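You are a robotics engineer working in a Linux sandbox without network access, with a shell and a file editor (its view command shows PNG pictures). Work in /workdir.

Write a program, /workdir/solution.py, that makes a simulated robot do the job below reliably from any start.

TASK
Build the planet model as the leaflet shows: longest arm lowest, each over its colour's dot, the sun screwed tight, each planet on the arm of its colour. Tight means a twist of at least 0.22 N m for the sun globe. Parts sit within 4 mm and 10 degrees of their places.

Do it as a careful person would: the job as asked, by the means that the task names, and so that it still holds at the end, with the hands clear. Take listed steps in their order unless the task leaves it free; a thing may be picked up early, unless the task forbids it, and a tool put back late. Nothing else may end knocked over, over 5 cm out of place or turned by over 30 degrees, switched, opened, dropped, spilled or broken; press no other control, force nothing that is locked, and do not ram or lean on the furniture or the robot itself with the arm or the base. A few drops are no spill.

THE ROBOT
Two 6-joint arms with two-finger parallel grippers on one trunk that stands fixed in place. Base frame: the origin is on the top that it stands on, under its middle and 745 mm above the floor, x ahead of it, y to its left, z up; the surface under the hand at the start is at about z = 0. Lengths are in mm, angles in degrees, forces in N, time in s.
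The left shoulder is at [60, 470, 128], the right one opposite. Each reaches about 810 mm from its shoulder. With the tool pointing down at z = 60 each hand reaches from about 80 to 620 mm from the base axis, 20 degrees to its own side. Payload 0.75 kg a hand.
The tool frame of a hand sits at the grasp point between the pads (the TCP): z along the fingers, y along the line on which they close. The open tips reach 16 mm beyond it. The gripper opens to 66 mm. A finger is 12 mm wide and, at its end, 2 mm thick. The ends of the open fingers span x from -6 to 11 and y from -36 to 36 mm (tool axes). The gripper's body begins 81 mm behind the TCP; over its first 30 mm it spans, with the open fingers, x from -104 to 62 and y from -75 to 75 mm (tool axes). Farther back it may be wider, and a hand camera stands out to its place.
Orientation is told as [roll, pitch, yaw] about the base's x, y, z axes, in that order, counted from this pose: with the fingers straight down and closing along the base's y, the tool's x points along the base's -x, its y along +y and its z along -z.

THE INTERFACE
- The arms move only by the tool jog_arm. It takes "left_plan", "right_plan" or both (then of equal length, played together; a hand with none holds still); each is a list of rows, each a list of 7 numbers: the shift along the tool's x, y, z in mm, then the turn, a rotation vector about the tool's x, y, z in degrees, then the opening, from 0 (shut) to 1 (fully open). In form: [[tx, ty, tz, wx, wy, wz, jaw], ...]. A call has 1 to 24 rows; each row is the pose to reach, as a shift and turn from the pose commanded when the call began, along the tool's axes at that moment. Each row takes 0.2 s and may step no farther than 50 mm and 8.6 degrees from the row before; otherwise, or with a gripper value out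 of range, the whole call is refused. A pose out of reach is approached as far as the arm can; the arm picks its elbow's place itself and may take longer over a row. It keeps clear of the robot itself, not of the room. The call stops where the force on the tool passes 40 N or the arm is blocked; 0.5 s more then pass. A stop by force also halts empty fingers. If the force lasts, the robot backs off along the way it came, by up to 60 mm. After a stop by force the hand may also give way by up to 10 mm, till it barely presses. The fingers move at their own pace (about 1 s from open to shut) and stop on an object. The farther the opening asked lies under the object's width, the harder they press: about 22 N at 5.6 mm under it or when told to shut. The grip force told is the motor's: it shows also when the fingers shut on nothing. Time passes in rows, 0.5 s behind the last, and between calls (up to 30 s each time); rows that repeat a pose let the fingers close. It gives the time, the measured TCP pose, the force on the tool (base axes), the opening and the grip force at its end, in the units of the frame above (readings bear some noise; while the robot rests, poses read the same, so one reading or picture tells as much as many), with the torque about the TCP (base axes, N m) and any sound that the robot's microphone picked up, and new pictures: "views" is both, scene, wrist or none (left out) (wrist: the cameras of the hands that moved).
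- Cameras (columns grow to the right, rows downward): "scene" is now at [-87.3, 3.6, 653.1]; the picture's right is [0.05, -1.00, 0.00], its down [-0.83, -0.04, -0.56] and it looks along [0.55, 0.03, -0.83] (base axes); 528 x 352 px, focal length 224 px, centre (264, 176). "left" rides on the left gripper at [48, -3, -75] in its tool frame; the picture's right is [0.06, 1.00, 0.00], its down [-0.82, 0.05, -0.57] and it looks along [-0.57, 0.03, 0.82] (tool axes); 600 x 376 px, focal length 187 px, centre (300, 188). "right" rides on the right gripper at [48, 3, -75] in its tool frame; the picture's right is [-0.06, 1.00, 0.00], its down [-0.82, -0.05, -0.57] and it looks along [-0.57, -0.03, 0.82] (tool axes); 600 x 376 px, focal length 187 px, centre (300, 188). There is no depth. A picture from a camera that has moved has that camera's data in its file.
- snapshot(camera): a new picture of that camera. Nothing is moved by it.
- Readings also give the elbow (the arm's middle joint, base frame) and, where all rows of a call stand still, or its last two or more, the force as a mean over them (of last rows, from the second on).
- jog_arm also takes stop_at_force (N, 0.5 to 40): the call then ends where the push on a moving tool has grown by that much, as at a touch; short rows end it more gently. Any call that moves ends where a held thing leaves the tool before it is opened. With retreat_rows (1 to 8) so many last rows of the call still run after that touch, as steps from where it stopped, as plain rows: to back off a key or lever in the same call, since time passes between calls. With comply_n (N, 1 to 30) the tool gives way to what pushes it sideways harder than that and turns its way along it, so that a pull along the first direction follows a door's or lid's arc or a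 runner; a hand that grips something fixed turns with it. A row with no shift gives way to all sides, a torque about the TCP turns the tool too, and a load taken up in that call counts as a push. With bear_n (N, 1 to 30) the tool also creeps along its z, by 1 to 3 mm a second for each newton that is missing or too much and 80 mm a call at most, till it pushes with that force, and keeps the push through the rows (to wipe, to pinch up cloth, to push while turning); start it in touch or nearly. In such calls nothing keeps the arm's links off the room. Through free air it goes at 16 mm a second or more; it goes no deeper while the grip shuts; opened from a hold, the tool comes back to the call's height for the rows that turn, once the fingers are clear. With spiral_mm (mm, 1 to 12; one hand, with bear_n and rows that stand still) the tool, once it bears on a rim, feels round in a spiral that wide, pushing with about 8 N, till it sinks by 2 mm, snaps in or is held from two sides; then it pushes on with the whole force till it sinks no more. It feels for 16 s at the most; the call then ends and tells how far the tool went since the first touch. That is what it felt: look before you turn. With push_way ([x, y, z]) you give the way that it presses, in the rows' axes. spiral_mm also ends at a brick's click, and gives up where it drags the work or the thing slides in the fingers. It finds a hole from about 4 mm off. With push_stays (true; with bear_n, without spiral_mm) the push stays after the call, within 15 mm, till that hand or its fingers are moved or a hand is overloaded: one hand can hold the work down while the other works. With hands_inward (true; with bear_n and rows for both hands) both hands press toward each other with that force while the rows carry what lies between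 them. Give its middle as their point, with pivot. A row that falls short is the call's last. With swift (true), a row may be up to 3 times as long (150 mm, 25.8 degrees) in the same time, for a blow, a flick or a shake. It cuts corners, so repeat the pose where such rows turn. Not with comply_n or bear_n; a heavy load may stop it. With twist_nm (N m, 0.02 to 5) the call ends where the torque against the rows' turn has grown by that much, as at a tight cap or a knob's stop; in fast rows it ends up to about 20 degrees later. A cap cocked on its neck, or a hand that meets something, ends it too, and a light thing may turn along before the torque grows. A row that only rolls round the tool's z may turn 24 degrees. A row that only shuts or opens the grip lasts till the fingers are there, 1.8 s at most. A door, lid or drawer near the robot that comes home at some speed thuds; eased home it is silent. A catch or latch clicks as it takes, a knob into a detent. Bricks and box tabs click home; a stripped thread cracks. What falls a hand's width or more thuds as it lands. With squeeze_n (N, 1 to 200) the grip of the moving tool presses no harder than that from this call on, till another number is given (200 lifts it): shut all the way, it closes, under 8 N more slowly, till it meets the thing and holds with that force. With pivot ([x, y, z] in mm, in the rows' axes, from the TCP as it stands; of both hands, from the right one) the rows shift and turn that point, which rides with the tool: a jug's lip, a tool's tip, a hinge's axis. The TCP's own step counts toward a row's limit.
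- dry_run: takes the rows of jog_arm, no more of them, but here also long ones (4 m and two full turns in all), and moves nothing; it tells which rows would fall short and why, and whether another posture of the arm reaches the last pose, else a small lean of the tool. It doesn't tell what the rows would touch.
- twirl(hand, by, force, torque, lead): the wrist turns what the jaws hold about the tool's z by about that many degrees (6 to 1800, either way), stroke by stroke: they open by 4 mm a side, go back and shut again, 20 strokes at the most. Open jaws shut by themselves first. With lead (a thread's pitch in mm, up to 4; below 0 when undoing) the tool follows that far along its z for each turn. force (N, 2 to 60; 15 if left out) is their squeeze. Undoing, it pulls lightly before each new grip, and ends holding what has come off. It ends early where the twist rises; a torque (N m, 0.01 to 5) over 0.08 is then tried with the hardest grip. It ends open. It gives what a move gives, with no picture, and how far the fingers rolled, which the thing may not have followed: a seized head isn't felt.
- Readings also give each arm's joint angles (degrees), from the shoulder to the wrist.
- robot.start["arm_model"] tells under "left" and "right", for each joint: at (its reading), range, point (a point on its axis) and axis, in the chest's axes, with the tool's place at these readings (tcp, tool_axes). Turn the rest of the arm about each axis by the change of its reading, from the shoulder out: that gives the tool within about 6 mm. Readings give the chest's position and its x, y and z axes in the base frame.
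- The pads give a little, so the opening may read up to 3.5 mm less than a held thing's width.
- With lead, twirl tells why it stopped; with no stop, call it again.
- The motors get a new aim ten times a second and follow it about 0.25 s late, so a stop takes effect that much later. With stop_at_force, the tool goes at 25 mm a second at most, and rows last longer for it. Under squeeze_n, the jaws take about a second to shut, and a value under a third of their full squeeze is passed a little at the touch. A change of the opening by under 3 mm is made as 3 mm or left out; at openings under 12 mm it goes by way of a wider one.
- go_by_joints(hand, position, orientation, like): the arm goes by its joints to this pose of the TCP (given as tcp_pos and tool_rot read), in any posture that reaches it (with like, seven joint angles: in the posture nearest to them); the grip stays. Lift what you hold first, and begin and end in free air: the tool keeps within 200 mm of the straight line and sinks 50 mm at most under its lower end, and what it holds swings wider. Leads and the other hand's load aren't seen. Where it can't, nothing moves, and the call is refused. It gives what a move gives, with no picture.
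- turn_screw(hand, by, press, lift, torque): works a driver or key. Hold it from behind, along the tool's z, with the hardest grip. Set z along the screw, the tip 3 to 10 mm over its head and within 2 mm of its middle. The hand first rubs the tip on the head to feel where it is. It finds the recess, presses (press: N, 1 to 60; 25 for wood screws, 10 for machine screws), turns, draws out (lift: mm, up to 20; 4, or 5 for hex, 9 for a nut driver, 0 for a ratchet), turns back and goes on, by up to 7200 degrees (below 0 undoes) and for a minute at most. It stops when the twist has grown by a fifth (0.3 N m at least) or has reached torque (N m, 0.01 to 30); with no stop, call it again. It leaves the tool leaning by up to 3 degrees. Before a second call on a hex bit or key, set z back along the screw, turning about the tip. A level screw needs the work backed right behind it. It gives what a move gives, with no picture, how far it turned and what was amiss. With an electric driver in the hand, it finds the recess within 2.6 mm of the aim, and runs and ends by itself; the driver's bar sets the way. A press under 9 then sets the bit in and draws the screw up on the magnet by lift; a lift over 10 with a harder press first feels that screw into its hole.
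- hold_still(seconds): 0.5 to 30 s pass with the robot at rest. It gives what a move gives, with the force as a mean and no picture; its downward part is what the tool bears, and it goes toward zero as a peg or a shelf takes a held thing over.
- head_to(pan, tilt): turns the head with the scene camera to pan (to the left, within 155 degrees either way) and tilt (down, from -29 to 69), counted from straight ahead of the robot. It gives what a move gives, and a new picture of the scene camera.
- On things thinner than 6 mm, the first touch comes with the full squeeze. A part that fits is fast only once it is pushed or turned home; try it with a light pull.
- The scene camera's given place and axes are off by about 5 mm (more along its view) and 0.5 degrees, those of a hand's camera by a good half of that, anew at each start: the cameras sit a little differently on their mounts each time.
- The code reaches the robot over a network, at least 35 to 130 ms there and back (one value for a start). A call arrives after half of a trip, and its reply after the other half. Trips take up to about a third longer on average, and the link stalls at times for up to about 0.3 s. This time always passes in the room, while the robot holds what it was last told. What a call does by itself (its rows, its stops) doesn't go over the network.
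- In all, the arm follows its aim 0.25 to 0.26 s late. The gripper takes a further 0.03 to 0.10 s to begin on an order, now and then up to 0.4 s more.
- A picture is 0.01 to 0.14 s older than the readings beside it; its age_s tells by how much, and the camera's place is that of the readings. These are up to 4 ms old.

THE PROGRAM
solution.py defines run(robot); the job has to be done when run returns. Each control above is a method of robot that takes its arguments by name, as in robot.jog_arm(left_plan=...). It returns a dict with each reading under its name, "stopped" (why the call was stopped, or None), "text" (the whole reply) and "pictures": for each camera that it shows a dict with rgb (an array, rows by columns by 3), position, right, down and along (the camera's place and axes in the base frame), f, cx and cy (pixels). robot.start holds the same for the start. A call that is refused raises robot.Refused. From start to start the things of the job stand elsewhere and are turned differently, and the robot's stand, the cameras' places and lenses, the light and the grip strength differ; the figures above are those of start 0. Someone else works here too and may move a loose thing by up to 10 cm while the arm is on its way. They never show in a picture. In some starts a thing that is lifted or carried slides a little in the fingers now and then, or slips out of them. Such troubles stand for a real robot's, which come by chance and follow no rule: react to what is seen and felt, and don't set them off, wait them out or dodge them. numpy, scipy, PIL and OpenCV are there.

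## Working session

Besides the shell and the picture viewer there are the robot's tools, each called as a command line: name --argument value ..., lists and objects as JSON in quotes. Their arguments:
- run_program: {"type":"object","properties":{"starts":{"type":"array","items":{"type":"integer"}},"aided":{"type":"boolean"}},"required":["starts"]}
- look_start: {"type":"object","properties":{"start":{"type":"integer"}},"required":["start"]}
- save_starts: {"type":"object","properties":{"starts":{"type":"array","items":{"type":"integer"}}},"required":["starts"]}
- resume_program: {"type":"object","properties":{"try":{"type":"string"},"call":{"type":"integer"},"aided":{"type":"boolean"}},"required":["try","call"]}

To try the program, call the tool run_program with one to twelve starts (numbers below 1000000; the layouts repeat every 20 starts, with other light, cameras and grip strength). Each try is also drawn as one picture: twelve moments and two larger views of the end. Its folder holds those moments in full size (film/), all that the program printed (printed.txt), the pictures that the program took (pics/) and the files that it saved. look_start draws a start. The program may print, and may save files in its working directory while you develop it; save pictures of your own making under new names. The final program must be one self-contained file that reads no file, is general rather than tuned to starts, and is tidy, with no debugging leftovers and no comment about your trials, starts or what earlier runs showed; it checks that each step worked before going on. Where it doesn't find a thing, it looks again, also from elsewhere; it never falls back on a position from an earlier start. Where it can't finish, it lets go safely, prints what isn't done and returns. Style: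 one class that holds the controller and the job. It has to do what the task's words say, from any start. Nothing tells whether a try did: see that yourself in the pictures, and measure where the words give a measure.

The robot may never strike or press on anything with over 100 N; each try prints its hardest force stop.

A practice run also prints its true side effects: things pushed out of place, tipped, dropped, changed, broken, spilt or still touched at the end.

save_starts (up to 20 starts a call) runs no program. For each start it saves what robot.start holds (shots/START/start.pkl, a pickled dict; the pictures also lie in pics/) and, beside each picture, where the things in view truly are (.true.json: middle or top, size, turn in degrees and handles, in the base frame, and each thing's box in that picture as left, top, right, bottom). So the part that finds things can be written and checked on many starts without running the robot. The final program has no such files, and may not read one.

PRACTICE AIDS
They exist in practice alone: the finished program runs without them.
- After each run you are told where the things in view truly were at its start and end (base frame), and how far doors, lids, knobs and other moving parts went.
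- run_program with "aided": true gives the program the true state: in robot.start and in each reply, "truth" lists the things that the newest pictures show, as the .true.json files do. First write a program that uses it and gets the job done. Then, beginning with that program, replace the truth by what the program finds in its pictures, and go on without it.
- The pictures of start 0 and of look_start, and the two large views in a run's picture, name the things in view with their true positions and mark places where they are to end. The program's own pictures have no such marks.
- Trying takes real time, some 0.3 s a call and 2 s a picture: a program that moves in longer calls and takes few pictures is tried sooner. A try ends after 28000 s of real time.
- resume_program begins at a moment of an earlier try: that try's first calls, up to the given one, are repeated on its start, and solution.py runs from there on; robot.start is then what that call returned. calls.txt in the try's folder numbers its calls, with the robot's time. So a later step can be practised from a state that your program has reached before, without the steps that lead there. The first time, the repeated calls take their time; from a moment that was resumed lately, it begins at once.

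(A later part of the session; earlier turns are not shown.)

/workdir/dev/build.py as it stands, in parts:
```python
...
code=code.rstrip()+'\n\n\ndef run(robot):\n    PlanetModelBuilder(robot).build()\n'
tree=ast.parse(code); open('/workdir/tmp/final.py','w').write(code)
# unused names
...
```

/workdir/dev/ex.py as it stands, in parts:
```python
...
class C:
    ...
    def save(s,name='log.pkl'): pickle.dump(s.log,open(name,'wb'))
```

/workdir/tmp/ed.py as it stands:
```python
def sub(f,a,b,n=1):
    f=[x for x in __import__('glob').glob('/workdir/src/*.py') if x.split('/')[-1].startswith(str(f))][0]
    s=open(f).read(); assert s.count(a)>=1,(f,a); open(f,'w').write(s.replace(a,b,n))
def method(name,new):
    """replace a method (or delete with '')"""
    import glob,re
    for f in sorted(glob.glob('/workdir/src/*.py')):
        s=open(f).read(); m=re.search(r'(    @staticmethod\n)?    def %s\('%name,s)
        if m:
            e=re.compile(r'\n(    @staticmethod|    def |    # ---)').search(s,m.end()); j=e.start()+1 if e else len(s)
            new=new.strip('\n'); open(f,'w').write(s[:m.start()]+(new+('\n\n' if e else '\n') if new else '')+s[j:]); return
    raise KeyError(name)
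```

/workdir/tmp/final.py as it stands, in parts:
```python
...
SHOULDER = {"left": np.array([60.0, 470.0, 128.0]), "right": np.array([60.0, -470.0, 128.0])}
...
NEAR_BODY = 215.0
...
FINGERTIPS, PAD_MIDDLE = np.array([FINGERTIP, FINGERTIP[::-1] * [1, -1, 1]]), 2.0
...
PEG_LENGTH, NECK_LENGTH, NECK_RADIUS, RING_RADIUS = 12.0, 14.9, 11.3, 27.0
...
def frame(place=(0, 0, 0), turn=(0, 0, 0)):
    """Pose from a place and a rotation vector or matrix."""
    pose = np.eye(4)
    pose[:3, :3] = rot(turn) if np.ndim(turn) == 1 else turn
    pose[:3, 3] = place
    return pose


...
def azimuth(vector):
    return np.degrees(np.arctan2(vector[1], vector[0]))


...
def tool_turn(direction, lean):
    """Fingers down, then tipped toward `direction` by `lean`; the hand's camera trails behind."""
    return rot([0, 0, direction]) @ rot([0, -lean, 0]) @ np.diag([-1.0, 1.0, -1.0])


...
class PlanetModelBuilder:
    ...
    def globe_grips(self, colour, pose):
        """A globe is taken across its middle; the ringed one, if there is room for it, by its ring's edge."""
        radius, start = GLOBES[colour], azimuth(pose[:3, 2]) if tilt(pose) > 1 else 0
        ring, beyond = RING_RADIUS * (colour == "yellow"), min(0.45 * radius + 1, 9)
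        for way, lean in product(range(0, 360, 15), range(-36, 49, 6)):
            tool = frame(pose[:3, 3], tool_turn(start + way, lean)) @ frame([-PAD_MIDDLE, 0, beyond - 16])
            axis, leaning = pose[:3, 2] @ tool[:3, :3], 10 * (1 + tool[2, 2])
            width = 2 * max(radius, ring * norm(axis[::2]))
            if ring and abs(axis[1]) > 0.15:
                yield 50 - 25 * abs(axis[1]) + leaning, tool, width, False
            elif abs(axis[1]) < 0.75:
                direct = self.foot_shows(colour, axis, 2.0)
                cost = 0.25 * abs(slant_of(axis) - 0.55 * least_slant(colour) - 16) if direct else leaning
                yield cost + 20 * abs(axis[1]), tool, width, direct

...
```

```bash
cd /workdir && cat src/70_globes.py
```

```text
    def socket_of(self, part):
        """The mouth that takes a globe's foot, as a pose in the room, and the solids round it in that pose's frame."""
        arm = ("arm", "grey" if part == SUN else part[1])
        reach, height = ARMS[arm[1]]
        mouth = UP * (POST_TOP - self.seat_of(arm)[2, 3]) if part == SUN else np.array([reach, 0, height])
        solids = solids_of(arm)[5:7] if part == SUN else solids_of(arm)[:3]
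        solids = [(material, corners - mouth, 0) for material, corners, _ in solids]
        return self.base @ self.mounted[arm] @ frame(mouth), solids

    def see_socket(self, view, socket, spread):
        """Corrects the pose of the mouth that the held globe is meant for, across the line of sight."""
        part, grip = self.held[view["camera"]]
        solids = screens_of(part, inv(socket) @ view["tool"] @ grip) + self.socket_of(part)[1]
        sight = pointed(socket, unit(socket[:3, 3] - view["pose"][:3, 3]))
        reaches = (2 * spread + 1, 3, 2, 1.5, 1.2)
        found, support = self.fit([view], solids, socket, [spread, spread, 0.01, *FIXED], reaches, sight)
        self.note("socket", support, (found[:3, 3] - socket[:3, 3]) @ view["tool"][:3, :3])
        if support > 0.3:
            return found
        if self.update_base(view) > 4:
            raise Trouble("the base has been moved")
        return socket

    def insert_globe(self, hand):
        """Brings the held globe's foot into its mouth; returns the mouth's pose.

        The camera tells least about the foot's distance. Where the foot is blocked, its height tells that.
        """
        part, grip = self.held[hand]
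        turn = self.mounting(hand, part, grip, self.opening(hand))[:3, :3]

        def foot():
            return apply(self.held[hand][1], foot_of(part[1]))

        def foot_at(place):
            return frame(place - turn @ foot_of(part[1]), turn) @ inv(self.held[hand][1])

        self.hover(hand, foot_at(self.socket_of(part)[0][:3, 3]), 50)
        view = self.look(hand)
        self.update_base(view, needed=False)
        self.check_held(hand, view, 12)
        socket = self.see_socket(view, self.socket_of(part)[0], 3.0)
        self.glide(hand, foot_at(socket[:3, 3] + UP * 16), 10)
        depths = np.linspace(-4, 4, 81)
        belief, drift = np.zeros_like(depths), np.zeros(3)
        for offset in np.vstack([np.zeros((4, 3)), circle(0.9, 0, 4), circle(1.8, 0, 5)]):
            self.glide(hand, foot_at(socket[:3, 3] + UP * 8), 4, rest=1)
            self.settle(hand, foot_at(socket[:3, 3] + UP * 8), foot(), 4.0, 2.0, 3.0, 2)
            view = self.look(hand)
            self.check_held(hand, view, 12)
            socket = self.see_socket(view, socket, 1.5)
            errors = depths[:, None] * unit(socket[:3, 3] - view["pose"][:3, 3])
            best = np.argmax(belief - 0.5 * (depths / 1.2) ** 2)
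            aim = socket[:3, 3] - errors[best] - drift + offset
            self.settle(hand, foot_at(aim + UP * 4.5), foot(), 0.25, tries=20)
            self.sink(hand, apply(self.tool(hand), foot())[2] - aim[2] + 6, foot(), 1.5)
            view = self.look(hand)
            socket = self.see_socket(view, socket, 1.0)
            globe = self.see_ball(view, part, view["tool"] @ self.held[hand][1])[0]
            misses = apply(globe, foot_of(part[1])) - socket[:3, 3] + errors
            ahead = unit(errors[-1] * [1, 1, 0])  # log
            self.note("try", depths[best], 0, misses[40] @ ahead, misses[40] @ np.cross(UP, ahead), misses[40, 2], (apply(self.tool(hand), foot()) - aim)[2])
            if misses[best, 2] < -2.8:
                return frame(-errors[best]) @ socket
            aside = norm(misses[:, :2], axis=1)
            rests = -np.clip((1.05 - aside) / 0.8, 0, 1)
            likely = np.exp(-0.5 * ((misses[:, 2] - rests) / 0.4) ** 2) * soft(aside - 0.4, 0.2)
            belief = 0.7 * belief + np.log(likely + 0.01)
            drift = 0.5 * drift + 0.35 * np.clip(misses[best] - offset, -1.5, 1.5) * [1, 1, 0]
            self.sink(hand, -6, foot(), 2.0)
        raise Trouble(f"{name_of(part)} doesn't go into its place")

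    def push_home(self, hand, socket):
        """Lowers the held planet's peg down its cup, and objects if most of the peg stays out."""
        part, grip = self.held[hand]
        foot = apply(grip, foot_of(part[1]))
        for attempt in range(4):
            rest = apply(self.tool(hand), foot)[2] - socket[2, 3] + PEG_LENGTH
            self.note("rest", rest, self.reading[hand + "_force"])
            if rest < 2.5 or attempt == 3:
                break
            self.sink(hand, rest + 1, foot, 1.5)
        if rest > PEG_LENGTH / 2:
            raise Trouble(f"{name_of(part)} sticks in the mouth of its cup")

    def mount_globe(self, hand):
        """Sets the held sun on the stud, or the held planet into its cup, and checks that it stays there."""
        part = self.held[hand][0]
        socket = self.insert_globe(hand)
        if part != SUN:
            self.push_home(hand, socket)
        self.let_go(hand)
        seat = frame(socket[:3, 3] + UP * (GLOBES[part[1]] + (8 if part == SUN else 1)))
        pose, support = self.fit([self.look(hand)], solids_of(part)[:-1], seat, [1, 1, 4, *FIXED], (8, 5, 3, 2, 1.5))
        self.note("mounted", part, pose[:3, 3] - seat[:3, 3], support)
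        if support < 0.35 or norm(pose[:3, 3] - seat[:3, 3]) > (6 if part == SUN else 3.5):
            raise Trouble(f"{name_of(part)} isn't seated")
        self.mark_mounted(part, pose)

    # ------------------------------------------------------------------ screwing the sun on

    def roll(self, hand, angle, **options):
        """Turns the wrist alone, clockwise as seen from above; returns the twist that it then holds."""
        steps = np.linspace(0, angle, int(abs(angle) / 7.5) + 2)[1:]
        self.send(hand, [self.command[hand] + np.eye(6)[5] * step for step in steps], **options)
        return self.reading[hand + "_ft_torque"][2]

    def straddle_sun(self, hand):
        """Puts the open fingers round the sun with the wrist wound back; returns how far the sun is above its seat."""
        def wound_back(centre):
            return frame(centre + UP * 7, tool_turn(azimuth(centre - SHOULDER[hand]) + STROKE / 2, 0))

        self.grip(hand, 64, squeeze_n=200)
        if norm(self.tool(hand)[:3, 3] - self.base[:3, 3] - UP * self.mounted[SUN][2, 3]) > 22:
            self.hover(hand, wound_back(apply(self.base, self.mounted[SUN][:3, 3])), 48)
            if self.update_base(self.look(hand)) > 5:
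                raise Trouble("the base has been moved")
            self.glide(hand, wound_back(apply(self.base, self.mounted[SUN][:3, 3] + UP * 4)), 6)
        self.roll(hand, -STROKE / 2 - self.joints(hand)[5])
        view = self.look(hand)
        self.update_base(view)
        guess = self.base @ raised(self.mounted[SUN], 2.5)
        pose, support = self.fit([view], solids_of(SUN)[:1], guess, [1, 1, 4, *FIXED], (7, 4, 2, 1.5))
        self.note("sun", (inv(self.base) @ pose)[:3, 3], support)
        if support < 0.4:
            del self.mounted[SUN]
            raise Trouble("the sun isn't on the stud")
        self.settle(hand, wound_back(pose[:3, 3]), (0, 0, 7), 0.6, 1.5, 1.0, 4)
        return (inv(self.base) @ pose)[2, 3] - self.mounted[SUN][2, 3]

    def screw_sun(self, hand):
        """Runs the sun down its thread with a light grip that would slip, then tightens it."""
        gap, stiff, idle = np.inf, False, []
        for _ in range(16):
            before, gap = gap, self.straddle_sun(hand)
            if stiff and gap > 2.5:
                # stiff so far above its seat, the sun is cocked on its thread: undo it by a stroke
                self.roll(hand, STROKE)
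                self.grip(hand, 0)
                self.roll(hand, -STROKE)
                gap, stiff = np.inf, False
            elif stiff or gap > before - 0.3:
                stiff = False
                if self.tighten(hand, np.clip(np.median(idle or [0.08]), 0.03, 0.15)) and self.straddle_sun(hand) < 2.5:
                    self.tight = True
                    return self.let_go(hand)
            else:
                self.grip(hand, 0, squeeze_n=7)
                try:
                    idle += [self.roll(hand, STROKE / 2, twist_nm=0.1) for _ in range(2)]
                except Trouble:
                    stiff = True
        raise Trouble("the sun doesn't get tight")

    def tighten(self, hand, idle):
        """Turns the sun in small steps, bearing down so that the base stays; returns whether it reached its twist.

        `idle` is what the wrist's torque reads while the sun runs freely.
        """
        self.grip(hand, 0)
        self.sink(hand, 8, step=2.0)
        twists, turned, loaded = [0.0], 0.0, 0.0
        while turned < STROKE and loaded < 36 and np.mean(twists[-2:]) < TWIST:
            step = np.clip((TWIST - twists[-1]) * 20, 1.5, 7)
            twists.append(self.roll(hand, step) - idle)
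            turned, loaded = turned + step, loaded + step * (twists[-1] > 0.12)
        self.note("tighten", idle, turned, np.array(twists))
        self.roll(hand, -1.5)
        self.sink(hand, -0.5)
        return np.mean(twists[-2:]) > TWIST - 0.05
```

```bash
cd /workdir && cat src/80_main.py && ls runs/047_start60/ && ls runs/047_start60/pics | sort -n | tail -12
```

```text
    # ------------------------------------------------------------------ the job

    def get_ready(self):
        """Calibrates both hands so that they agree on the base's place, and finds everything on the table."""
        self.base = frame(TABLE_MIDDLE)
        self.take_command()
        for hand in SHOULDER:
            self.park(hand)
        self.find_base()
        surveys, places = {}, {}
        for hand in SHOULDER:
            surveys[hand] = self.survey(hand)
            self.calibrate(hand, self.find_fingertips(surveys[hand]))
            places[hand] = self.base[:2, 3].copy()
            self.park(hand)
        if norm(places["left"] - places["right"]) < 30:
            self.base[:2, 3] = (places["left"] + places["right"]) / 2
            for hand in SHOULDER:
                self.errors[hand][6:8] += self.base[:2, 3] - places[hand]
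        for kind, hand in HANDS.items():
            views = surveys.pop(hand)
            self.take_stock(views, [part for part in PARTS if part[0] == kind])
            board = self.find_arm_board() if kind == "arm" else self.find_globe_board(views)
            if board is not None:
                self.boards[kind] = board
        self.ready = True

    def fetch(self, part, make_room=True):
        """Looks closely at a loose part and takes it, with its usual hand if it can; else takes what is in its way."""
        place, spheres = self.loose[part][:3, 3], placed(part, self.loose[part])
        hands = [hand for hand in SHOULDER if norm(spheres[:, :2] - SHOULDER[hand][:2], axis=1).min() < 660]
        for seen, hand in enumerate(sorted(hands, key=lambda hand: hand != HANDS[part[0]])):
            self.grip(self.use(hand), 66)
            views = self.look_at(hand, np.minimum(place, [np.inf, np.inf, 60]), distance=175 + max(0, place[2] - 60))
            pose = self.locate(part, views, place) if views else None
            if pose is None and seen:
                break
            if pose is None:
                del self.loose[part]
                raise Trouble(f"{name_of(part)} isn't where it was")
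            self.loose[part] = pose
            if norm(pose[:2, 3] - place[:2]) > 45:
                return None
            if self.in_seat(part, pose):
                return self.mark_mounted(part, pose)
            plan = self.plan_pick(hand, part, True) or self.plan_pick(hand, part, False)
            if plan:
                return self.pick(hand, part, views, *plan)
        gaps = {other: self.gap(placed(other, pose), spheres) for other, pose in self.loose.items()}
        neighbours = sorted((other for other in gaps if other != part and gaps[other] < 50), key=gaps.get)
        if not (make_room and neighbours):
            raise Trouble(f"there is no way to take {name_of(part)}")
        return self.fetch(neighbours[self.failures % len(neighbours)], False)

    def well_held(self, hand):
        """Whether the held part can be mounted from its present grip."""
        (part, grip), width = self.held[hand], self.opening(hand)
        if part[0] == "arm":
            fit = norm(grip[:2, 3]) < 12 and grip[2, 2] < -0.85
        else:
            fit = self.foot_shows(part[1], grip[:3, 2]) and (part[1] != "yellow" or width > 2 * RING_RADIUS - 8)
        return fit and self.unseen < 2 and self.mounting(hand, part, grip, width) is not None

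    def advance(self, part):
        """One step toward having a part mounted."""
        if not self.ready:
            return self.get_ready()
        hand, handy = next(iter(self.held), None), self.overreach(self.base).max() <= self.leeway
        if hand and (not self.carries(part) or (handy and not self.lost_base and not self.well_held(hand))):
            return self.put_down(self.use(hand))
        if self.lost_base:
            return self.look_at_base(self.use(hand or self.nearest_hands(self.base[:3, 3])[0]))
        if part in self.mounted:
            return self.screw_sun(self.use(self.nearest_hands(self.base[:3, 3] - [0, 35, 0])[0]))
        if not handy:
            return self.move_base()
        if hand is None:
            wanted = next((other for other, pose in self.loose.items() if self.on_post(pose)), part)
            return self.fetch(wanted) if wanted in self.loose else self.search_for(wanted)
        return (self.mount_arm if part[0] == "arm" else self.mount_globe)(self.use(hand))

    def recover(self):
        """After a trouble: gets both hands into free air and finds out what they hold."""
        for hand in SHOULDER:
            if hand in self.held and self.held[hand][0] == BASE:
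                self.sink(hand, (self.tool(hand) @ self.held[hand][1])[2, 3], step=3.0)
                self.unhold(hand)
            if self.opening(hand) < 4:
                self.unhold(hand)
            if hand not in self.held and self.jaw[hand] == 0:
                self.grip(hand, self.opening(hand) + 10, squeeze_n=200)
            height = self.tool(hand)[2, 3]
            if height < 180:
                clear = self.above(hand, self.joints(hand), max(160 - height, 30))
                self.glide(hand, self.true_pose(hand, clear), 8, rest=1)
            if hand in self.held:
                self.see_held(hand, self.look(hand))
        self.take_command()

    def done(self, part):
        return part in self.mounted and (part != SUN or self.tight)

    def attempt(self, step, *arguments):
        """Recovers from the last trouble, if there was one, and does a step; returns whether that went well."""
        try:
            if self.trouble:
                self.recover()
            self.trouble = None
            step(*arguments)
        except (Trouble, self.robot.Refused, np.linalg.LinAlgError) as trouble:
            self.trouble, self.failures = trouble, self.failures + 1
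            self.note("TROUBLE", trouble)
        self.checkpoint(None)
        return self.trouble is None

    def install(self, part):
        """Works on a part until it is mounted, or gives up after too many troubles; returns whether it is done."""
        self.failures = 0
        for _ in range(30):
            if self.done(part) or self.failures > 10:
                break
            self.attempt(self.advance, part)
        if not self.done(part):
            print(f"Gave up on {name_of(part)}: {self.trouble or 'no grip serves to mount it'}")
        return self.done(part)

    def review(self):
        """Looks the model over from three sides and takes globes that aren't in their places off the list."""
        if self.lost_base:
            self.look_at_base(self.use("right"))
        views = self.look_at(self.use("right"), self.base[:3, 3] + UP * HEX_TOP, (0, 50, -50), 25, 260)
        supports = {part: [] for part in self.mounted if part[0] == "globe"}
        for view in views:
            self.update_base(view)
            for part in supports:
                seat = self.base @ self.mounted[part]
                pose, support = self.fit([view], solids_of(part)[:-1], seat, [1, 1, 1, *FIXED], (4, 2, 1.5))
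                supports[part].append(support * (norm(pose[:3, 3] - seat[:3, 3]) < 5))
        self.note("review", {part[1]: np.round(values, 2).tolist() for part, values in supports.items()})
        for part, values in supports.items():
            if len(values) > 1 and max(values) < 0.15:
                del self.mounted[part]
                self.tight &= part != SUN

    def stand_clear(self):
        """Lays down what a hand still holds and takes both hands away."""
        for hand in list(self.held):
            self.put_down(hand)
        for hand in SHOULDER:
            self.park(hand)

    def build(self):
        """Does the whole job and tells what is left undone."""
        for _ in range(2):
            if not all(self.install(part) for part in PARTS if part not in PLANETS):
                break
            for part in PLANETS:
                self.install(part)
            if self.attempt(self.review) and all(map(self.done, PARTS)):
                break
        for _ in range(4):
            if self.attempt(self.stand_clear):
                break
        left = [name_of(part) for part in PARTS if not self.done(part)]
        print("Not done: " + ", ".join(left) if left else "The planet model is built.")
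calls.txt
film
film.png
pics
printed.txt
solution.py
1142_right.json
1142_right.png
1151_right.json
1151_right.png
1165_right.json
1165_right.png
1170_right.json
1170_right.png
1171_right.json
1171_right.png
1173_right.json
1173_right.png
```

```bash
cd /workdir && cat src/50_job.py src/60_mount.py
```

```text
    # ------------------------------------------------------------------ looking around

    def survey(self, hand):
        """Pictures of the hand's side of the table."""
        self.grip(hand, 66)
        side, views = np.sign(SHOULDER[hand][1]), []
        for x, y in ((400, 400), (400, 190), (270, 190), (140, 190), (170, 360), (270, 400)):
            for lean in (0, 15, 30):
                pose = frame([x, side * y, 220], tool_turn(0, lean))
                if self.posture(hand, pose) is not None:
                    views.append(self.travel(hand, pose, look=True))
                    break
        return views

    def take_stock(self, views, parts):
        """Notes where these parts lie, as far as the pictures show them."""
        for view in views:
            self.place_view(view)
        for part in parts:
            pose = self.locate(part, views)
            if pose is not None:
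                self.loose[part] = pose
            for view in views:
                view["tones"] = {material: tone for material, tone in view["tones"].items() if material == "brass"}

    def aimed_at(self, hand, place, direction, slant, distance):
        """A reachable pose from which the hand's camera sees a place between the fingers, or None."""
        for tip in (0, 10, -10, 20, 30):
            for farther in (0, 30, 60):
                turn = tool_turn(direction, slant + tip - 24)
                sight = UP * np.cos(np.radians(slant + tip)) - heading(direction) * np.sin(np.radians(slant + tip))
                pose = frame(place + sight * (distance + farther) - turn @ self.mount[hand][:3, 3], turn)
                if self.room(hand, pose, self.obstacles()) > 20 and self.permitted(hand, pose, 66):
                    return pose
        return None

    def look_at(self, hand, place, turns=(45, -45), slant=28, distance=175):
        """Pictures of a place from several sides; after each failure, from other ones."""
        outward, views = azimuth(place - SHOULDER[hand]) + (0, 15, -15, 30, -30)[self.failures % 5], []
        for turn in turns:
            for share in (1, 0.6, 0.2, 1.6, 2.4, 3.2):
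                pose = self.aimed_at(hand, place, outward + turn * share, slant, distance + 4 * self.failures)
                if pose is None:
                    continue
                if all(norm((pose @ self.mount[hand] - view["pose"])[:3, 3]) > 50 for view in views):
                    views.append(self.travel(hand, pose, look=True))
                    break
        return views

    @staticmethod
    def nearest_hands(place):
        return sorted(SHOULDER, key=lambda hand: norm(place[:2] - SHOULDER[hand][:2]))

    def use(self, hand):
        """Clears the way for a hand by parking the other one."""
        other = next(name for name in SHOULDER if name != hand)
        if abs(self.tool(other)[1, 3]) < 400 or self.tool(other)[2, 3] < 250:
            self.park(other)
        return hand

    def search_for(self, part):
        """Looks for a part that isn't where it was, on its own side of the table and then on the other."""
        for hand in sorted(SHOULDER, key=lambda hand: hand != HANDS[part[0]]):
            wanted = [other for other in PARTS if other == part or HANDS[other[0]] == hand]
            self.take_stock(self.survey(self.use(hand)), [other for other in wanted if other not in self.mounted])
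            if part in self.loose:
                return
        raise Trouble(f"{name_of(part)} is nowhere to be seen")

    def find_base(self):
        """Rough pose of the base, from the head's camera."""
        for pan, pitch in ((0, 56), (20, 62), (-20, 62), (0, 69), (0, 45)):
            self.reading = {**self.reading, **self.robot.head_to(pan=pan, tilt=pitch)}
            base = self.search_base(self.view("scene"), TABLE_MIDDLE, 230)
            if base is not None:
                self.base = base
                return
        raise Trouble("the base is nowhere to be seen")

    def fit_base(self, view, guess):
        """The base's pose near a guess, by what shows of its dots, and the share of their outlines that was found."""
        hand, parts = view["camera"], dict(self.mounted)
        if hand in self.held:
            parts[self.held[hand][0]] = inv(guess) @ view["tool"] @ self.held[hand][1]
        screens = [solid for part, pose in parts.items() for solid in screens_of(part, pose)]
        level = frame(guess[:3, 3] * [1, 1, 0], [0, 0, azimuth(guess[:3, 0])])
        return self.fit([view], screens + solids_of(BASE), level, [4, 4, 1.5, 0.3, 0.3, 3], (6, 4, 2.5, 1.5, 1.5))

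    def update_base(self, view, needed=True):
        """Measures the base in a hand's picture; returns how far it was from where it was thought to be."""
        pose, support = self.fit_base(view, self.base)
        if support < 0.45:
            rough = self.search_base(view, self.base[:3, 3], 140)
            if rough is not None:
                pose, support = max((pose, support + 0.1), self.fit_base(view, rough), key=lambda fit: fit[1])
        self.note("base", support, pose[:3, 3], azimuth(pose[:3, 0]), tilt(pose))
        if support < 0.45 and not needed:
            return 0.0
        if support < 0.4:
            self.lost_base = True
            raise Trouble("the base's dots don't show")
        moved, self.base, self.lost_base = norm(pose[:2, 3] - self.base[:2, 3]), pose, False
        return moved

    def look_at_base(self, hand):
        for turn in (0, 50, -50):
            try:
                for view in self.look_at(hand, self.base[:3, 3] + UP * DISC_TOP, [turn], 20, 250):
                    self.update_base(view)
                    return view
            except Trouble:
                self.park(hand)
                self.find_base()
        raise Trouble("the base can't be measured")

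    # ------------------------------------------------------------------ taking and putting down

    def close_on(self, hand, part, pose, tool, width):
        """Moves in from just before a grip, closes the fingers and checks that they hold the part."""
        self.glide(hand, backed(tool, 22), 12)
        self.settle(hand, backed(tool, 22), (0, 0, 12), 0.7, 3.0, 2.0, 3)
        self.glide(hand, tool, 6, rest=1)
        short = (inv(self.tool(hand)) @ tool)[2, 3]
        if short < 4:
            self.settle(hand, tool, (0, 0, 12), 0.5, 0.8, 1.5, 3)
            short = (inv(self.tool(hand)) @ tool)[2, 3]
        self.note("at grip", (inv(self.tool(hand)) @ tool)[:3, 3])
        self.failed_grips.append((part, tool))
        if short > 2.5:
            raise Trouble(f"the fingers can't get down to {name_of(part)}")
        grip = inv(self.tool(hand)) @ pose
        reached = self.grip(hand, 0)
        self.note("gripped", part, reached, width, self.reading[hand + "_grasp_force"])
        if not (2 * GLOBES[part[1]] if part[0] == "globe" else width) - 4.0 < reached < width + 4.5:
            raise Trouble(f"the fingers missed {name_of(part)}")
        self.failed_grips.pop()
        self.held[hand], self.unseen = (part, frame([0, -grip[1, 3], 0]) @ grip if part[0] == "globe" else grip), 0

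    def pick(self, hand, part, views, tool, width, opening):
        """Takes a loose part and lifts it."""
        before = self.loose[part]
        self.travel(hand, backed(tool, 45))
        views = views + [self.look(hand)]
        near, support = self.fit(views[-1:], solids_of(part), before, [3, 3, 1, 2, 2, 2], (5, 3, 2))
        if support < 0.25 or norm(near[:3, 3] - before[:3, 3]) > 6:
            raise Trouble(f"{name_of(part)} is no longer where it was")
        solids, turning = (solids_of(part), (1.5, 1.5, 1.5)) if part[0] == "arm" else (solids_of(part)[:-1], FIXED)
        pose = self.fit(views + views[-1:], solids, before, [2, 2, 2, *turning], (2, 1.5))[0]
        self.note("pick", part, before[:3, 3], near[:3, 3], pose[:3, 3], support, tilt(pose))
        self.loose[part] = pose
        self.grip(hand, opening)
        self.close_on(hand, part, pose, pose @ inv(before) @ tool, width)
        self.glide(hand, raised(self.tool(hand), max(16, (POST_TOP + 10 - pose[2, 3]) * self.on_post(pose))), 4)
        self.follow(hand, self.swing(hand, self.joints(hand), self.above(hand, self.joints(hand), 40)), rest=1)
        self.see_held(hand, self.look(hand))

    def see_arm(self, view, part, pose):
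        """A held arm's pose near a guess, or as it may have slid from there, and the share of its outline found."""
        solids, spread, reaches = solids_of(part), [2, 1, 2, 0.7, 4, 1.5], (3, 2, 1.5, 1.2)
        fits = [self.fit([view], solids, pose, spread, reaches, view["tool"])]
        if fits[0][1] < 0.53:
            pivot = view["tool"] @ frame([0, 0, 13])
            for (x, z), slip in product(((0, 0), (-3.5, 0), (3.5, 0), (0, 3.5)), (0, -9, 9, -20, 20, -33, 33)):
                slid = pivot @ frame([x, 0, z], [0, slip, 0]) @ inv(pivot) @ pose
                fits.append(self.fit([view], solids, slid, spread, (4, *reaches), view["tool"]))
        return max(fits, key=lambda fit: max(fit[1] + 0.22, 0.55) if fit is fits[0] else fit[1])

    def see_ball(self, view, part, pose):
        """A held globe's place near a guess and the share of its outline found; its distance stays unless it slid."""
        sight = pointed(pose, unit(pose[:3, 3] - view["pose"][:3, 3]))
        body = [("shaded grey" if skin == "grey" else skin, *shape) for skin, *shape in solids_of(part)[:-1]]
        turning = (4, 4, 4) if part[1] == "yellow" else FIXED
        found, support = self.fit([view], body, pose, [2, 2, 0.03, *turning], (3, 2, 1.5), sight)
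        if support < 0.45 or norm(found[:3, 3] - pose[:3, 3]) > 0.7:
            slid = self.fit([view], body, pose, [4, 4, 2, *turning], (12, 8, 5, 3, 1.5, 1.5), sight)
            return slid if slid[1] > support - 0.02 else (found, support)
        return found, support

    def see_foot(self, view, part, pose):
        """A held globe's pose, turned to suit its peg or neck in the picture; None if that doesn't show."""
        solids, best = screens_of(part, np.eye(4))[:-1] + solids_of(part)[-1:], (None, 0.3)
        for searched in (False, True):
            if searched:
                axis, clear = self.search_peg([view], part[1], pose[:3, 3], pose[:3, 2], -np.inf)
                pose = pointed(pose, axis) if clear > 1 else pose
            found = self.fit([view], solids, pose, [*FIXED, 6, 6, 6], (4, 2, 1.5, 1.2))
            best = max(best, found, key=lambda fit: fit[1])
            if best[1] > 0.42:
                break
        self.note("foot", searched, best[1])
        return best[0]

    def see_held(self, hand, view):
        """Measures how the hand holds its part; returns how far the part has turned in the fingers."""
        part, before = self.held[hand]
        if self.opening(hand) < 4:
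            raise Trouble(f"{name_of(part)} has slipped out of the fingers")
        pose, support = (self.see_arm if part[0] == "arm" else self.see_ball)(view, part, view["tool"] @ before)
        if support < 0.25:
            pose = None
        elif part[0] == "globe":
            pose = self.see_foot(view, part, pose)
        self.unseen = self.unseen + 1 if pose is None else 0
        grip = before if pose is None else inv(view["tool"]) @ pose
        self.note("held", part, grip[:3, 3], grip[:3, 2], azimuth(grip[:3, 0]), support, self.opening(hand), self.unseen)
        self.held[hand] = (part, grip)
        return norm(rotvec(inv(before) @ grip))

    def check_held(self, hand, view, allowed):
        """Measures the held part and objects if it doesn't show or has turned by more than is allowed."""
        if self.see_held(hand, view) > allowed or self.unseen > 1:
            raise Trouble(f"{name_of(self.held[hand][0])} has moved in the fingers")

    def unhold(self, hand):
        """Notes that the hand's part, if it has one, stays where it is now."""
        if hand in self.held:
            part, grip = self.held.pop(hand)
            if part == BASE:
                self.base, self.lost_base = self.tool(hand) @ grip, True
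            else:
                self.loose[part] = self.tool(hand) @ grip

    def let_go(self, hand, spare=10):
        """Opens the fingers a little and draws the hand back along them."""
        self.unhold(hand)
        self.grip(hand, self.opening(hand) + spare)
        for distance in (40, 25, 12):
            if self.posture(hand, backed(self.tool(hand), distance), 1.0) is not None:
                self.glide(hand, backed(self.tool(hand), distance), 7)
                break

    def put_down(self, hand):
        """Lays the held part on a free place of the table."""
        part, grip = self.held[hand]
        if part[0] == "globe" and self.unseen > 1 and self.foot_shows(part[1], grip[:3, 2]):
            # a foot that ought to show, and doesn't, is behind its ball
            grip = pointed(grip, unit(self.mount[hand][:3, 3] - grip[:3, 3]))
            self.held[hand] = (part, grip)
        poses = (self.resting(hand, part, grip, self.opening(hand), useful) for useful in (True, False))
        pose = next((pose for pose in poses if pose is not None), None)
        if pose is None:
            raise Trouble(f"there is no place to put {name_of(part)} down")
        tool = pose @ inv(grip)
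        self.see_held(hand, self.travel(hand, raised(tool, 45), look=True))
        grip = self.held[hand][1]
        tool = raised(tool, lowest(part, pose) - lowest(part, tool @ grip))
        self.glide(hand, raised(tool, 9), 8, rest=1)
        for level in (1.5, -7):
            self.glide(hand, raised(tool, level), 2, rest=1)
            if self.tool(hand)[2, 3] - tool[2, 3] > level + 1.8:
                break
        self.note("put down", part, (self.tool(hand) @ grip)[:3, 3], tilt(self.tool(hand) @ grip))
        self.glide(hand, raised(self.tool(hand), 0.3), 2)
        self.let_go(hand, 12)

    def move_base(self):
        """Brings the base to a place where both hands can work on it."""
        for hand in self.nearest_hands(self.base[:3, 3]):
            if hand in self.held:
                continue
            self.grip(self.use(hand), 66)
            self.look_at_base(hand)
            for stand, (tool, width, opening) in product(self.good_stands(), self.picks(hand, BASE, True)):
                change, grip = inv(self.base) @ stand, inv(tool) @ self.base
                way = [raised(self.base @ frame(change[:3, 3] * share, rotvec(change) * share) @ inv(grip), 30)
                       for share in np.linspace(0, 1, 7)]
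                angles = [self.posture(hand, pose, 4.0) for pose in way + [backed(stand @ inv(grip), 40)]]
                if all(each is not None for each in angles) and abs(np.diff(angles, axis=0)).max() < 60:
                    return self.shift_base(hand, tool, width, opening, way)
        raise Trouble("the base is out of reach")

    def shift_base(self, hand, tool, width, opening, way):
        """Takes hold of the base and brings it to the end of a way: carried if it has to turn, otherwise slid."""
        before = self.base
        self.travel(hand, backed(tool, 45))
        if self.update_base(self.look(hand)) > 8:
            raise Trouble("the base has been moved")
        self.grip(hand, opening)
        self.close_on(hand, BASE, self.base, self.base @ inv(before) @ tool, width)
        self.tight = False
        if norm(rotvec(inv(way[0]) @ way[-1])) > 12:
            self.carry_base(hand, way)
        goal = raised(way[-1], self.tool(hand)[2, 3] - way[-1][2, 3])
        if norm((goal - self.tool(hand))[:3, 3]) > 5:
            self.glide(hand, goal, 3, rest=2)
            self.note("base slid", (self.tool(hand) @ self.held[hand][1])[:3, 3], self.reading[hand + "_force"])
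        self.let_go(hand, 16)
        self.grip(hand, 66)
        self.look_at_base(hand)
        self.leeway = np.clip(self.overreach(self.base).max() + 5, 24, self.leeway + 10)

    def carry_base(self, hand, way):
        """Lifts the held base just clear of the table, follows a way of tool poses and sets it down.

        The shoulder can't rise under that weight, so the way is kept from leading toward it.
        """
        grip, wrists = self.held[hand][1], np.array([wrist_of(hand, pose) * [1, 1, 0] for pose in way])
        shifts = unit(wrists) * np.maximum.accumulate(norm(wrists, axis=1))[:, None] - wrists
        way = [frame(shift) @ pose for shift, pose in zip(shifts, way)]
        self.follow(hand, np.linspace(self.joints(hand), self.needed_posture(hand, way[0]), 6)[1:], rest=2)
        more = np.clip(16 - (self.tool(hand) @ grip)[2, 3], 0, 20)
        path = [self.above(hand, self.needed_posture(hand, pose), more) for pose in way]
        self.follow(hand, np.linspace(self.joints(hand), path[0], 4)[1:])
        self.note("base lifted", more, (self.tool(hand) @ grip)[:3, 3], norm(shifts, axis=1))
        self.follow(hand, np.vstack([np.linspace(start, end, 5)[1:] for start, end in zip(path, path[1:])]), rest=2)
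        self.note("base carried", (self.tool(hand) @ grip)[:3, 3], self.reading[hand + "_force"])
        self.follow(hand, np.linspace(path[-1], self.needed_posture(hand, raised(way[-1], -30), 0.0), 8)[1:], rest=2)
    # ------------------------------------------------------------------ mounting

    def hub_at(self, hand, height):
        """The tool's pose with the held arm's hub on the post's axis at this height."""
        part, grip = self.held[hand]
        return self.base @ frame(UP * height, [0, 0, DOTS[part[1]][0]]) @ inv(grip)

    def held_pose(self, hand):
        """The held part's pose in the base's frame."""
        return inv(self.base) @ self.tool(hand) @ self.held[hand][1]

    def aim_at_post(self, hand):
        """Measures the base and the held arm in one picture; returns how far the base had moved."""
        view = self.look(hand)
        moved = self.update_base(view)
        self.check_held(hand, view, 9 if self.held_pose(hand)[2, 3] < POST_TOP else 45)
        self.note("aim", self.held_pose(hand)[:3, 3], rotvec(inv(self.seat_of(self.held[hand][0])) @ self.held_pose(hand)))
        return moved

    def mount_arm(self, hand):
        """Threads the held arm onto the post and takes it down to its seat."""
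        part = self.held[hand][0]
        seat = self.seat_of(part)[2, 3]
        self.travel(hand, self.hub_at(hand, POST_TOP + 16))
        if self.aim_at_post(hand) > 10:
            raise Trouble("the base has been moved")
        for attempt in range(6):
            hub = self.held[hand][1][:3, 3]
            if self.held_pose(hand)[2, 3] > POST_TOP:
                self.glide(hand, self.hub_at(hand, POST_TOP + 4), 4)
                self.settle(hand, self.hub_at(hand, POST_TOP + 4), hub, 0.5, tries=16)
                self.sink(hand, self.held_pose(hand)[2, 3] - HEX_TOP - 10, hub, 2.0)
                self.aim_at_post(hand)
            self.settle(hand, self.hub_at(hand, HEX_TOP + 7), hub, 0.3, turn=0.7, tries=24)
            self.note("settled", self.held_pose(hand)[:3, 3])
            depth = max(seat + 1, HEX_TOP - 6)
            self.sink(hand, self.held_pose(hand)[2, 3] - depth, hub, 1.5)
            self.aim_at_post(hand)
            askew = abs(wrap(azimuth(self.held_pose(hand)[:3, 0]) - DOTS[part[1]][0]))
            if self.held_pose(hand)[2, 3] < HEX_TOP - 2.5 and askew < 1 + attempt:
                break
            self.sink(hand, self.held_pose(hand)[2, 3] - HEX_TOP - 7, hub, 2.0)
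            self.aim_at_post(hand)
        else:
            raise Trouble(f"{name_of(part)} doesn't go onto the post")
        line = frame(self.held_pose(hand)[:3, 3] * [1, 1, 0])
        for push in (0, 2, 5):
            self.glide(hand, self.base @ line @ inv(self.base) @ self.hub_at(hand, seat - push), 4, rest=1)
            self.note("down", self.held_pose(hand)[:3, 3] - [0, 0, seat], self.reading[hand + "_force"])
            if self.held_pose(hand)[2, 3] > seat - push + 1.5 and self.held_pose(hand)[2, 3] < seat + 2.5:
                break
        if self.held_pose(hand)[2, 3] > seat + (7 if seat < DISC_TOP + 1 else 3):
            raise Trouble(f"{name_of(part)} sticks on the post")
        self.glide(hand, self.tool(hand), 2)
        self.let_go(hand)
        views = [self.look(hand)]
        pose, support = self.fit(views, solids_of(part), self.base @ self.seat_of(part), [1, 1, 3, 1, 1, 3])
        self.note("mounted", part, (inv(self.base @ self.seat_of(part)) @ pose)[:3, 3], rotvec(inv(self.base @ self.seat_of(part)) @ pose), support)
        if support < 0.33 or self.bar_colour(views, part[1], pose) < 0.12 or not self.in_seat(part, pose):
            raise Trouble(f"{name_of(part)} isn't seated")
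        self.mark_mounted(part, pose)

    def mark_mounted(self, part, pose):
        """Notes that a part is in its seat; an arm keeps the small turn that its hub's play has left it with."""
        seat = self.seat_of(part)
        turn = azimuth((inv(self.base @ seat) @ pose)[:3, 0]) if part[0] == "arm" else 0.0
        self.mounted[part] = seat @ frame(turn=[0, 0, np.clip(turn, -3, 3)])
        del self.loose[part]
```

```bash
cd /workdir && python - <<'E'
import sys
sys.path.insert(0,'/workdir/tmp')
from ed import *
sub('40', '''        ring, beyond = RING_RADIUS * (colour == "yellow"), min(0.45 * radius + 1, 9)
        for way, lean in product(range(0, 360, 15), range(-36, 49, 6)):
            tool = frame(pose[:3, 3], tool_turn(start + way, lean)) @ frame([-PAD_MIDDLE, 0, beyond - 16])
''', '''        ring, beyond = RING_RADIUS * (colour == "yellow"), min(0.45 * radius + 1, 9)
        # close to a shoulder, the hand has room only if it points straight away from it
        outward = [pose[:2, 3] - shoulder[:2] for shoulder in SHOULDER.values()]
        ways = [azimuth(way) for way in outward if norm(way) < NEAR_BODY] + list(start + np.arange(0, 360, 15))
        for way, lean in product(ways, range(-36, 49, 6)):
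            tool = frame(pose[:3, 3], tool_turn(way, lean)) @ frame([-PAD_MIDDLE, 0, beyond - 16])
''')
E
grep -n "NEAR_BODY\|def azimuth" -A1 src/*.py | head -30; cat tmp/sol_one.py; cat dev/build.py
```

```text
src/00_head.py:24:NEAR_BODY = 215.0
src/00_head.py-25-# sections of a finger in the tool's axes: z, from x, to x, from y, to y (y from the pad outward)
--
src/00_head.py:124:def azimuth(vector):
src/00_head.py-125-    return np.degrees(np.arctan2(vector[1], vector[0]))
--
src/10_motion.py:192:        if norm(outward) >= NEAR_BODY:
src/10_motion.py-193-            return way
src/10_motion.py:194:        outside = self.posture(hand, frame(unit(outward) * NEAR_BODY - outward) @ pose, 2.0)
src/10_motion.py-195-        return way if outside is None else way + [outside]
--
src/40_plan.py:69:        if angles is None or min(norm(tool[:2, 3] - SHOULDER[hand][:2]), norm(tool[:2, 3])) > NEAR_BODY:
src/40_plan.py-70-            return angles is not None
--
src/40_plan.py:135:        ways = [azimuth(way) for way in outward if norm(way) < NEAR_BODY] + list(start + np.arange(0, 360, 15))
src/40_plan.py-136-        for way, lean in product(ways, range(-36, 49, 6)):
import sys; sys.path.insert(0,'/workdir/dev')
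import devkit; ns,_=devkit.load(); globals().update(ns)
def run(robot):
    c=devkit.auto(PlanetModelBuilder,robot)
    devkit.guarded(c,lambda:c.install(next(p for p in PARTS if not c.done(p))))
"""assemble the self-contained solution from src/, without the logging"""
import glob,ast,re
code=''.join(open(f).read() for f in sorted(glob.glob('/workdir/src/*.py')))
drop=set()
for n in ast.walk(ast.parse(code)):
    if isinstance(n,ast.FunctionDef) and n.name in('note','checkpoint'): drop|=set(range(n.lineno-1,n.end_lineno+1))
    if isinstance(n,ast.Expr) and isinstance(n.value,ast.Call) and getattr(n.value.func,'attr','') in('note','checkpoint'): drop|=set(range(n.lineno,n.end_lineno+1))
code='\n'.join(l for i,l in enumerate(code.split('\n'),1) if i not in drop and not l.endswith('# log'))
code=re.sub(r'([^\n])\n(    # -----)',r'\1\n\n\2',code)
code=code.rstrip()+'\n\n\ndef run(robot):\n    PlanetModelBuilder(robot).build()\n'
tree=ast.parse(code); open('/workdir/tmp/final.py','w').write(code)
# unused names
for f in ast.walk(tree):
    if isinstance(f,ast.FunctionDef):
        st={n.id for n in ast.walk(f) if isinstance(n,ast.Name) and isinstance(n.ctx,ast.Store)}|{a.arg for a in f.args.args}; ld={n.id for n in ast.walk(f) if isinstance(n,ast.Name) and isinstance(n.ctx,ast.Load)}
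        if st-ld-{'_'}: print('unused in',f.name,st-ld-{'_'})
        if len(re.findall(r'\b'+f.name+r'\b',code))<2 and f.name!='__init__': print('unused def',f.name)
for n in set(re.findall(r'\b[A-Z][A-Z_]+\b',code)):
    if len(re.findall(r'\b'+n+r'\b',code))<2 and 'cv2.'+n not in code: print('unused const',n)
print(len(code.split('\n')),'lines; longest',max(map(len,code.split('\n'))),'over 130:',sum(len(l)>130 for l in code.split('\n')))
```

```bash
cd /workdir && cat > tmp/endm.py <<'E'
import sys, glob, re, os
from PIL import Image, ImageDraw
run, out = sys.argv[1], sys.argv[2]
starts = sys.argv[3:]
rows=[]
for s in starts:
    fs = sorted(glob.glob(f'runs/{run}_start{s}/pics/*_right.png'), key=lambda f:int(os.path.basename(f).split('_')[0]))[-3:]
    ims=[]
    for f in fs:
        im=Image.open(f).convert('RGB').crop((160,70,440,270)).resize((560,400),Image.LANCZOS)
        ImageDraw.Draw(im).text((4,4),s+' '+os.path.basename(f),fill=(255,0,255))
        ims.append(im)
    rows.append(ims)
M=Image.new('RGB',(560*3,400*len(rows)))
for i,r in enumerate(rows):
    for j,im in enumerate(r): M.paste(im,(560*j,400*i))
M.save(out)
E
python tmp/endm.py 047 tmp/end_a.png 60 61 62 63 && python tmp/endm.py 047 tmp/end_b.png 64 65 66 && python tmp/endm.py 047 tmp/end_c.png 67 68 69
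```

```text
(no output)
```

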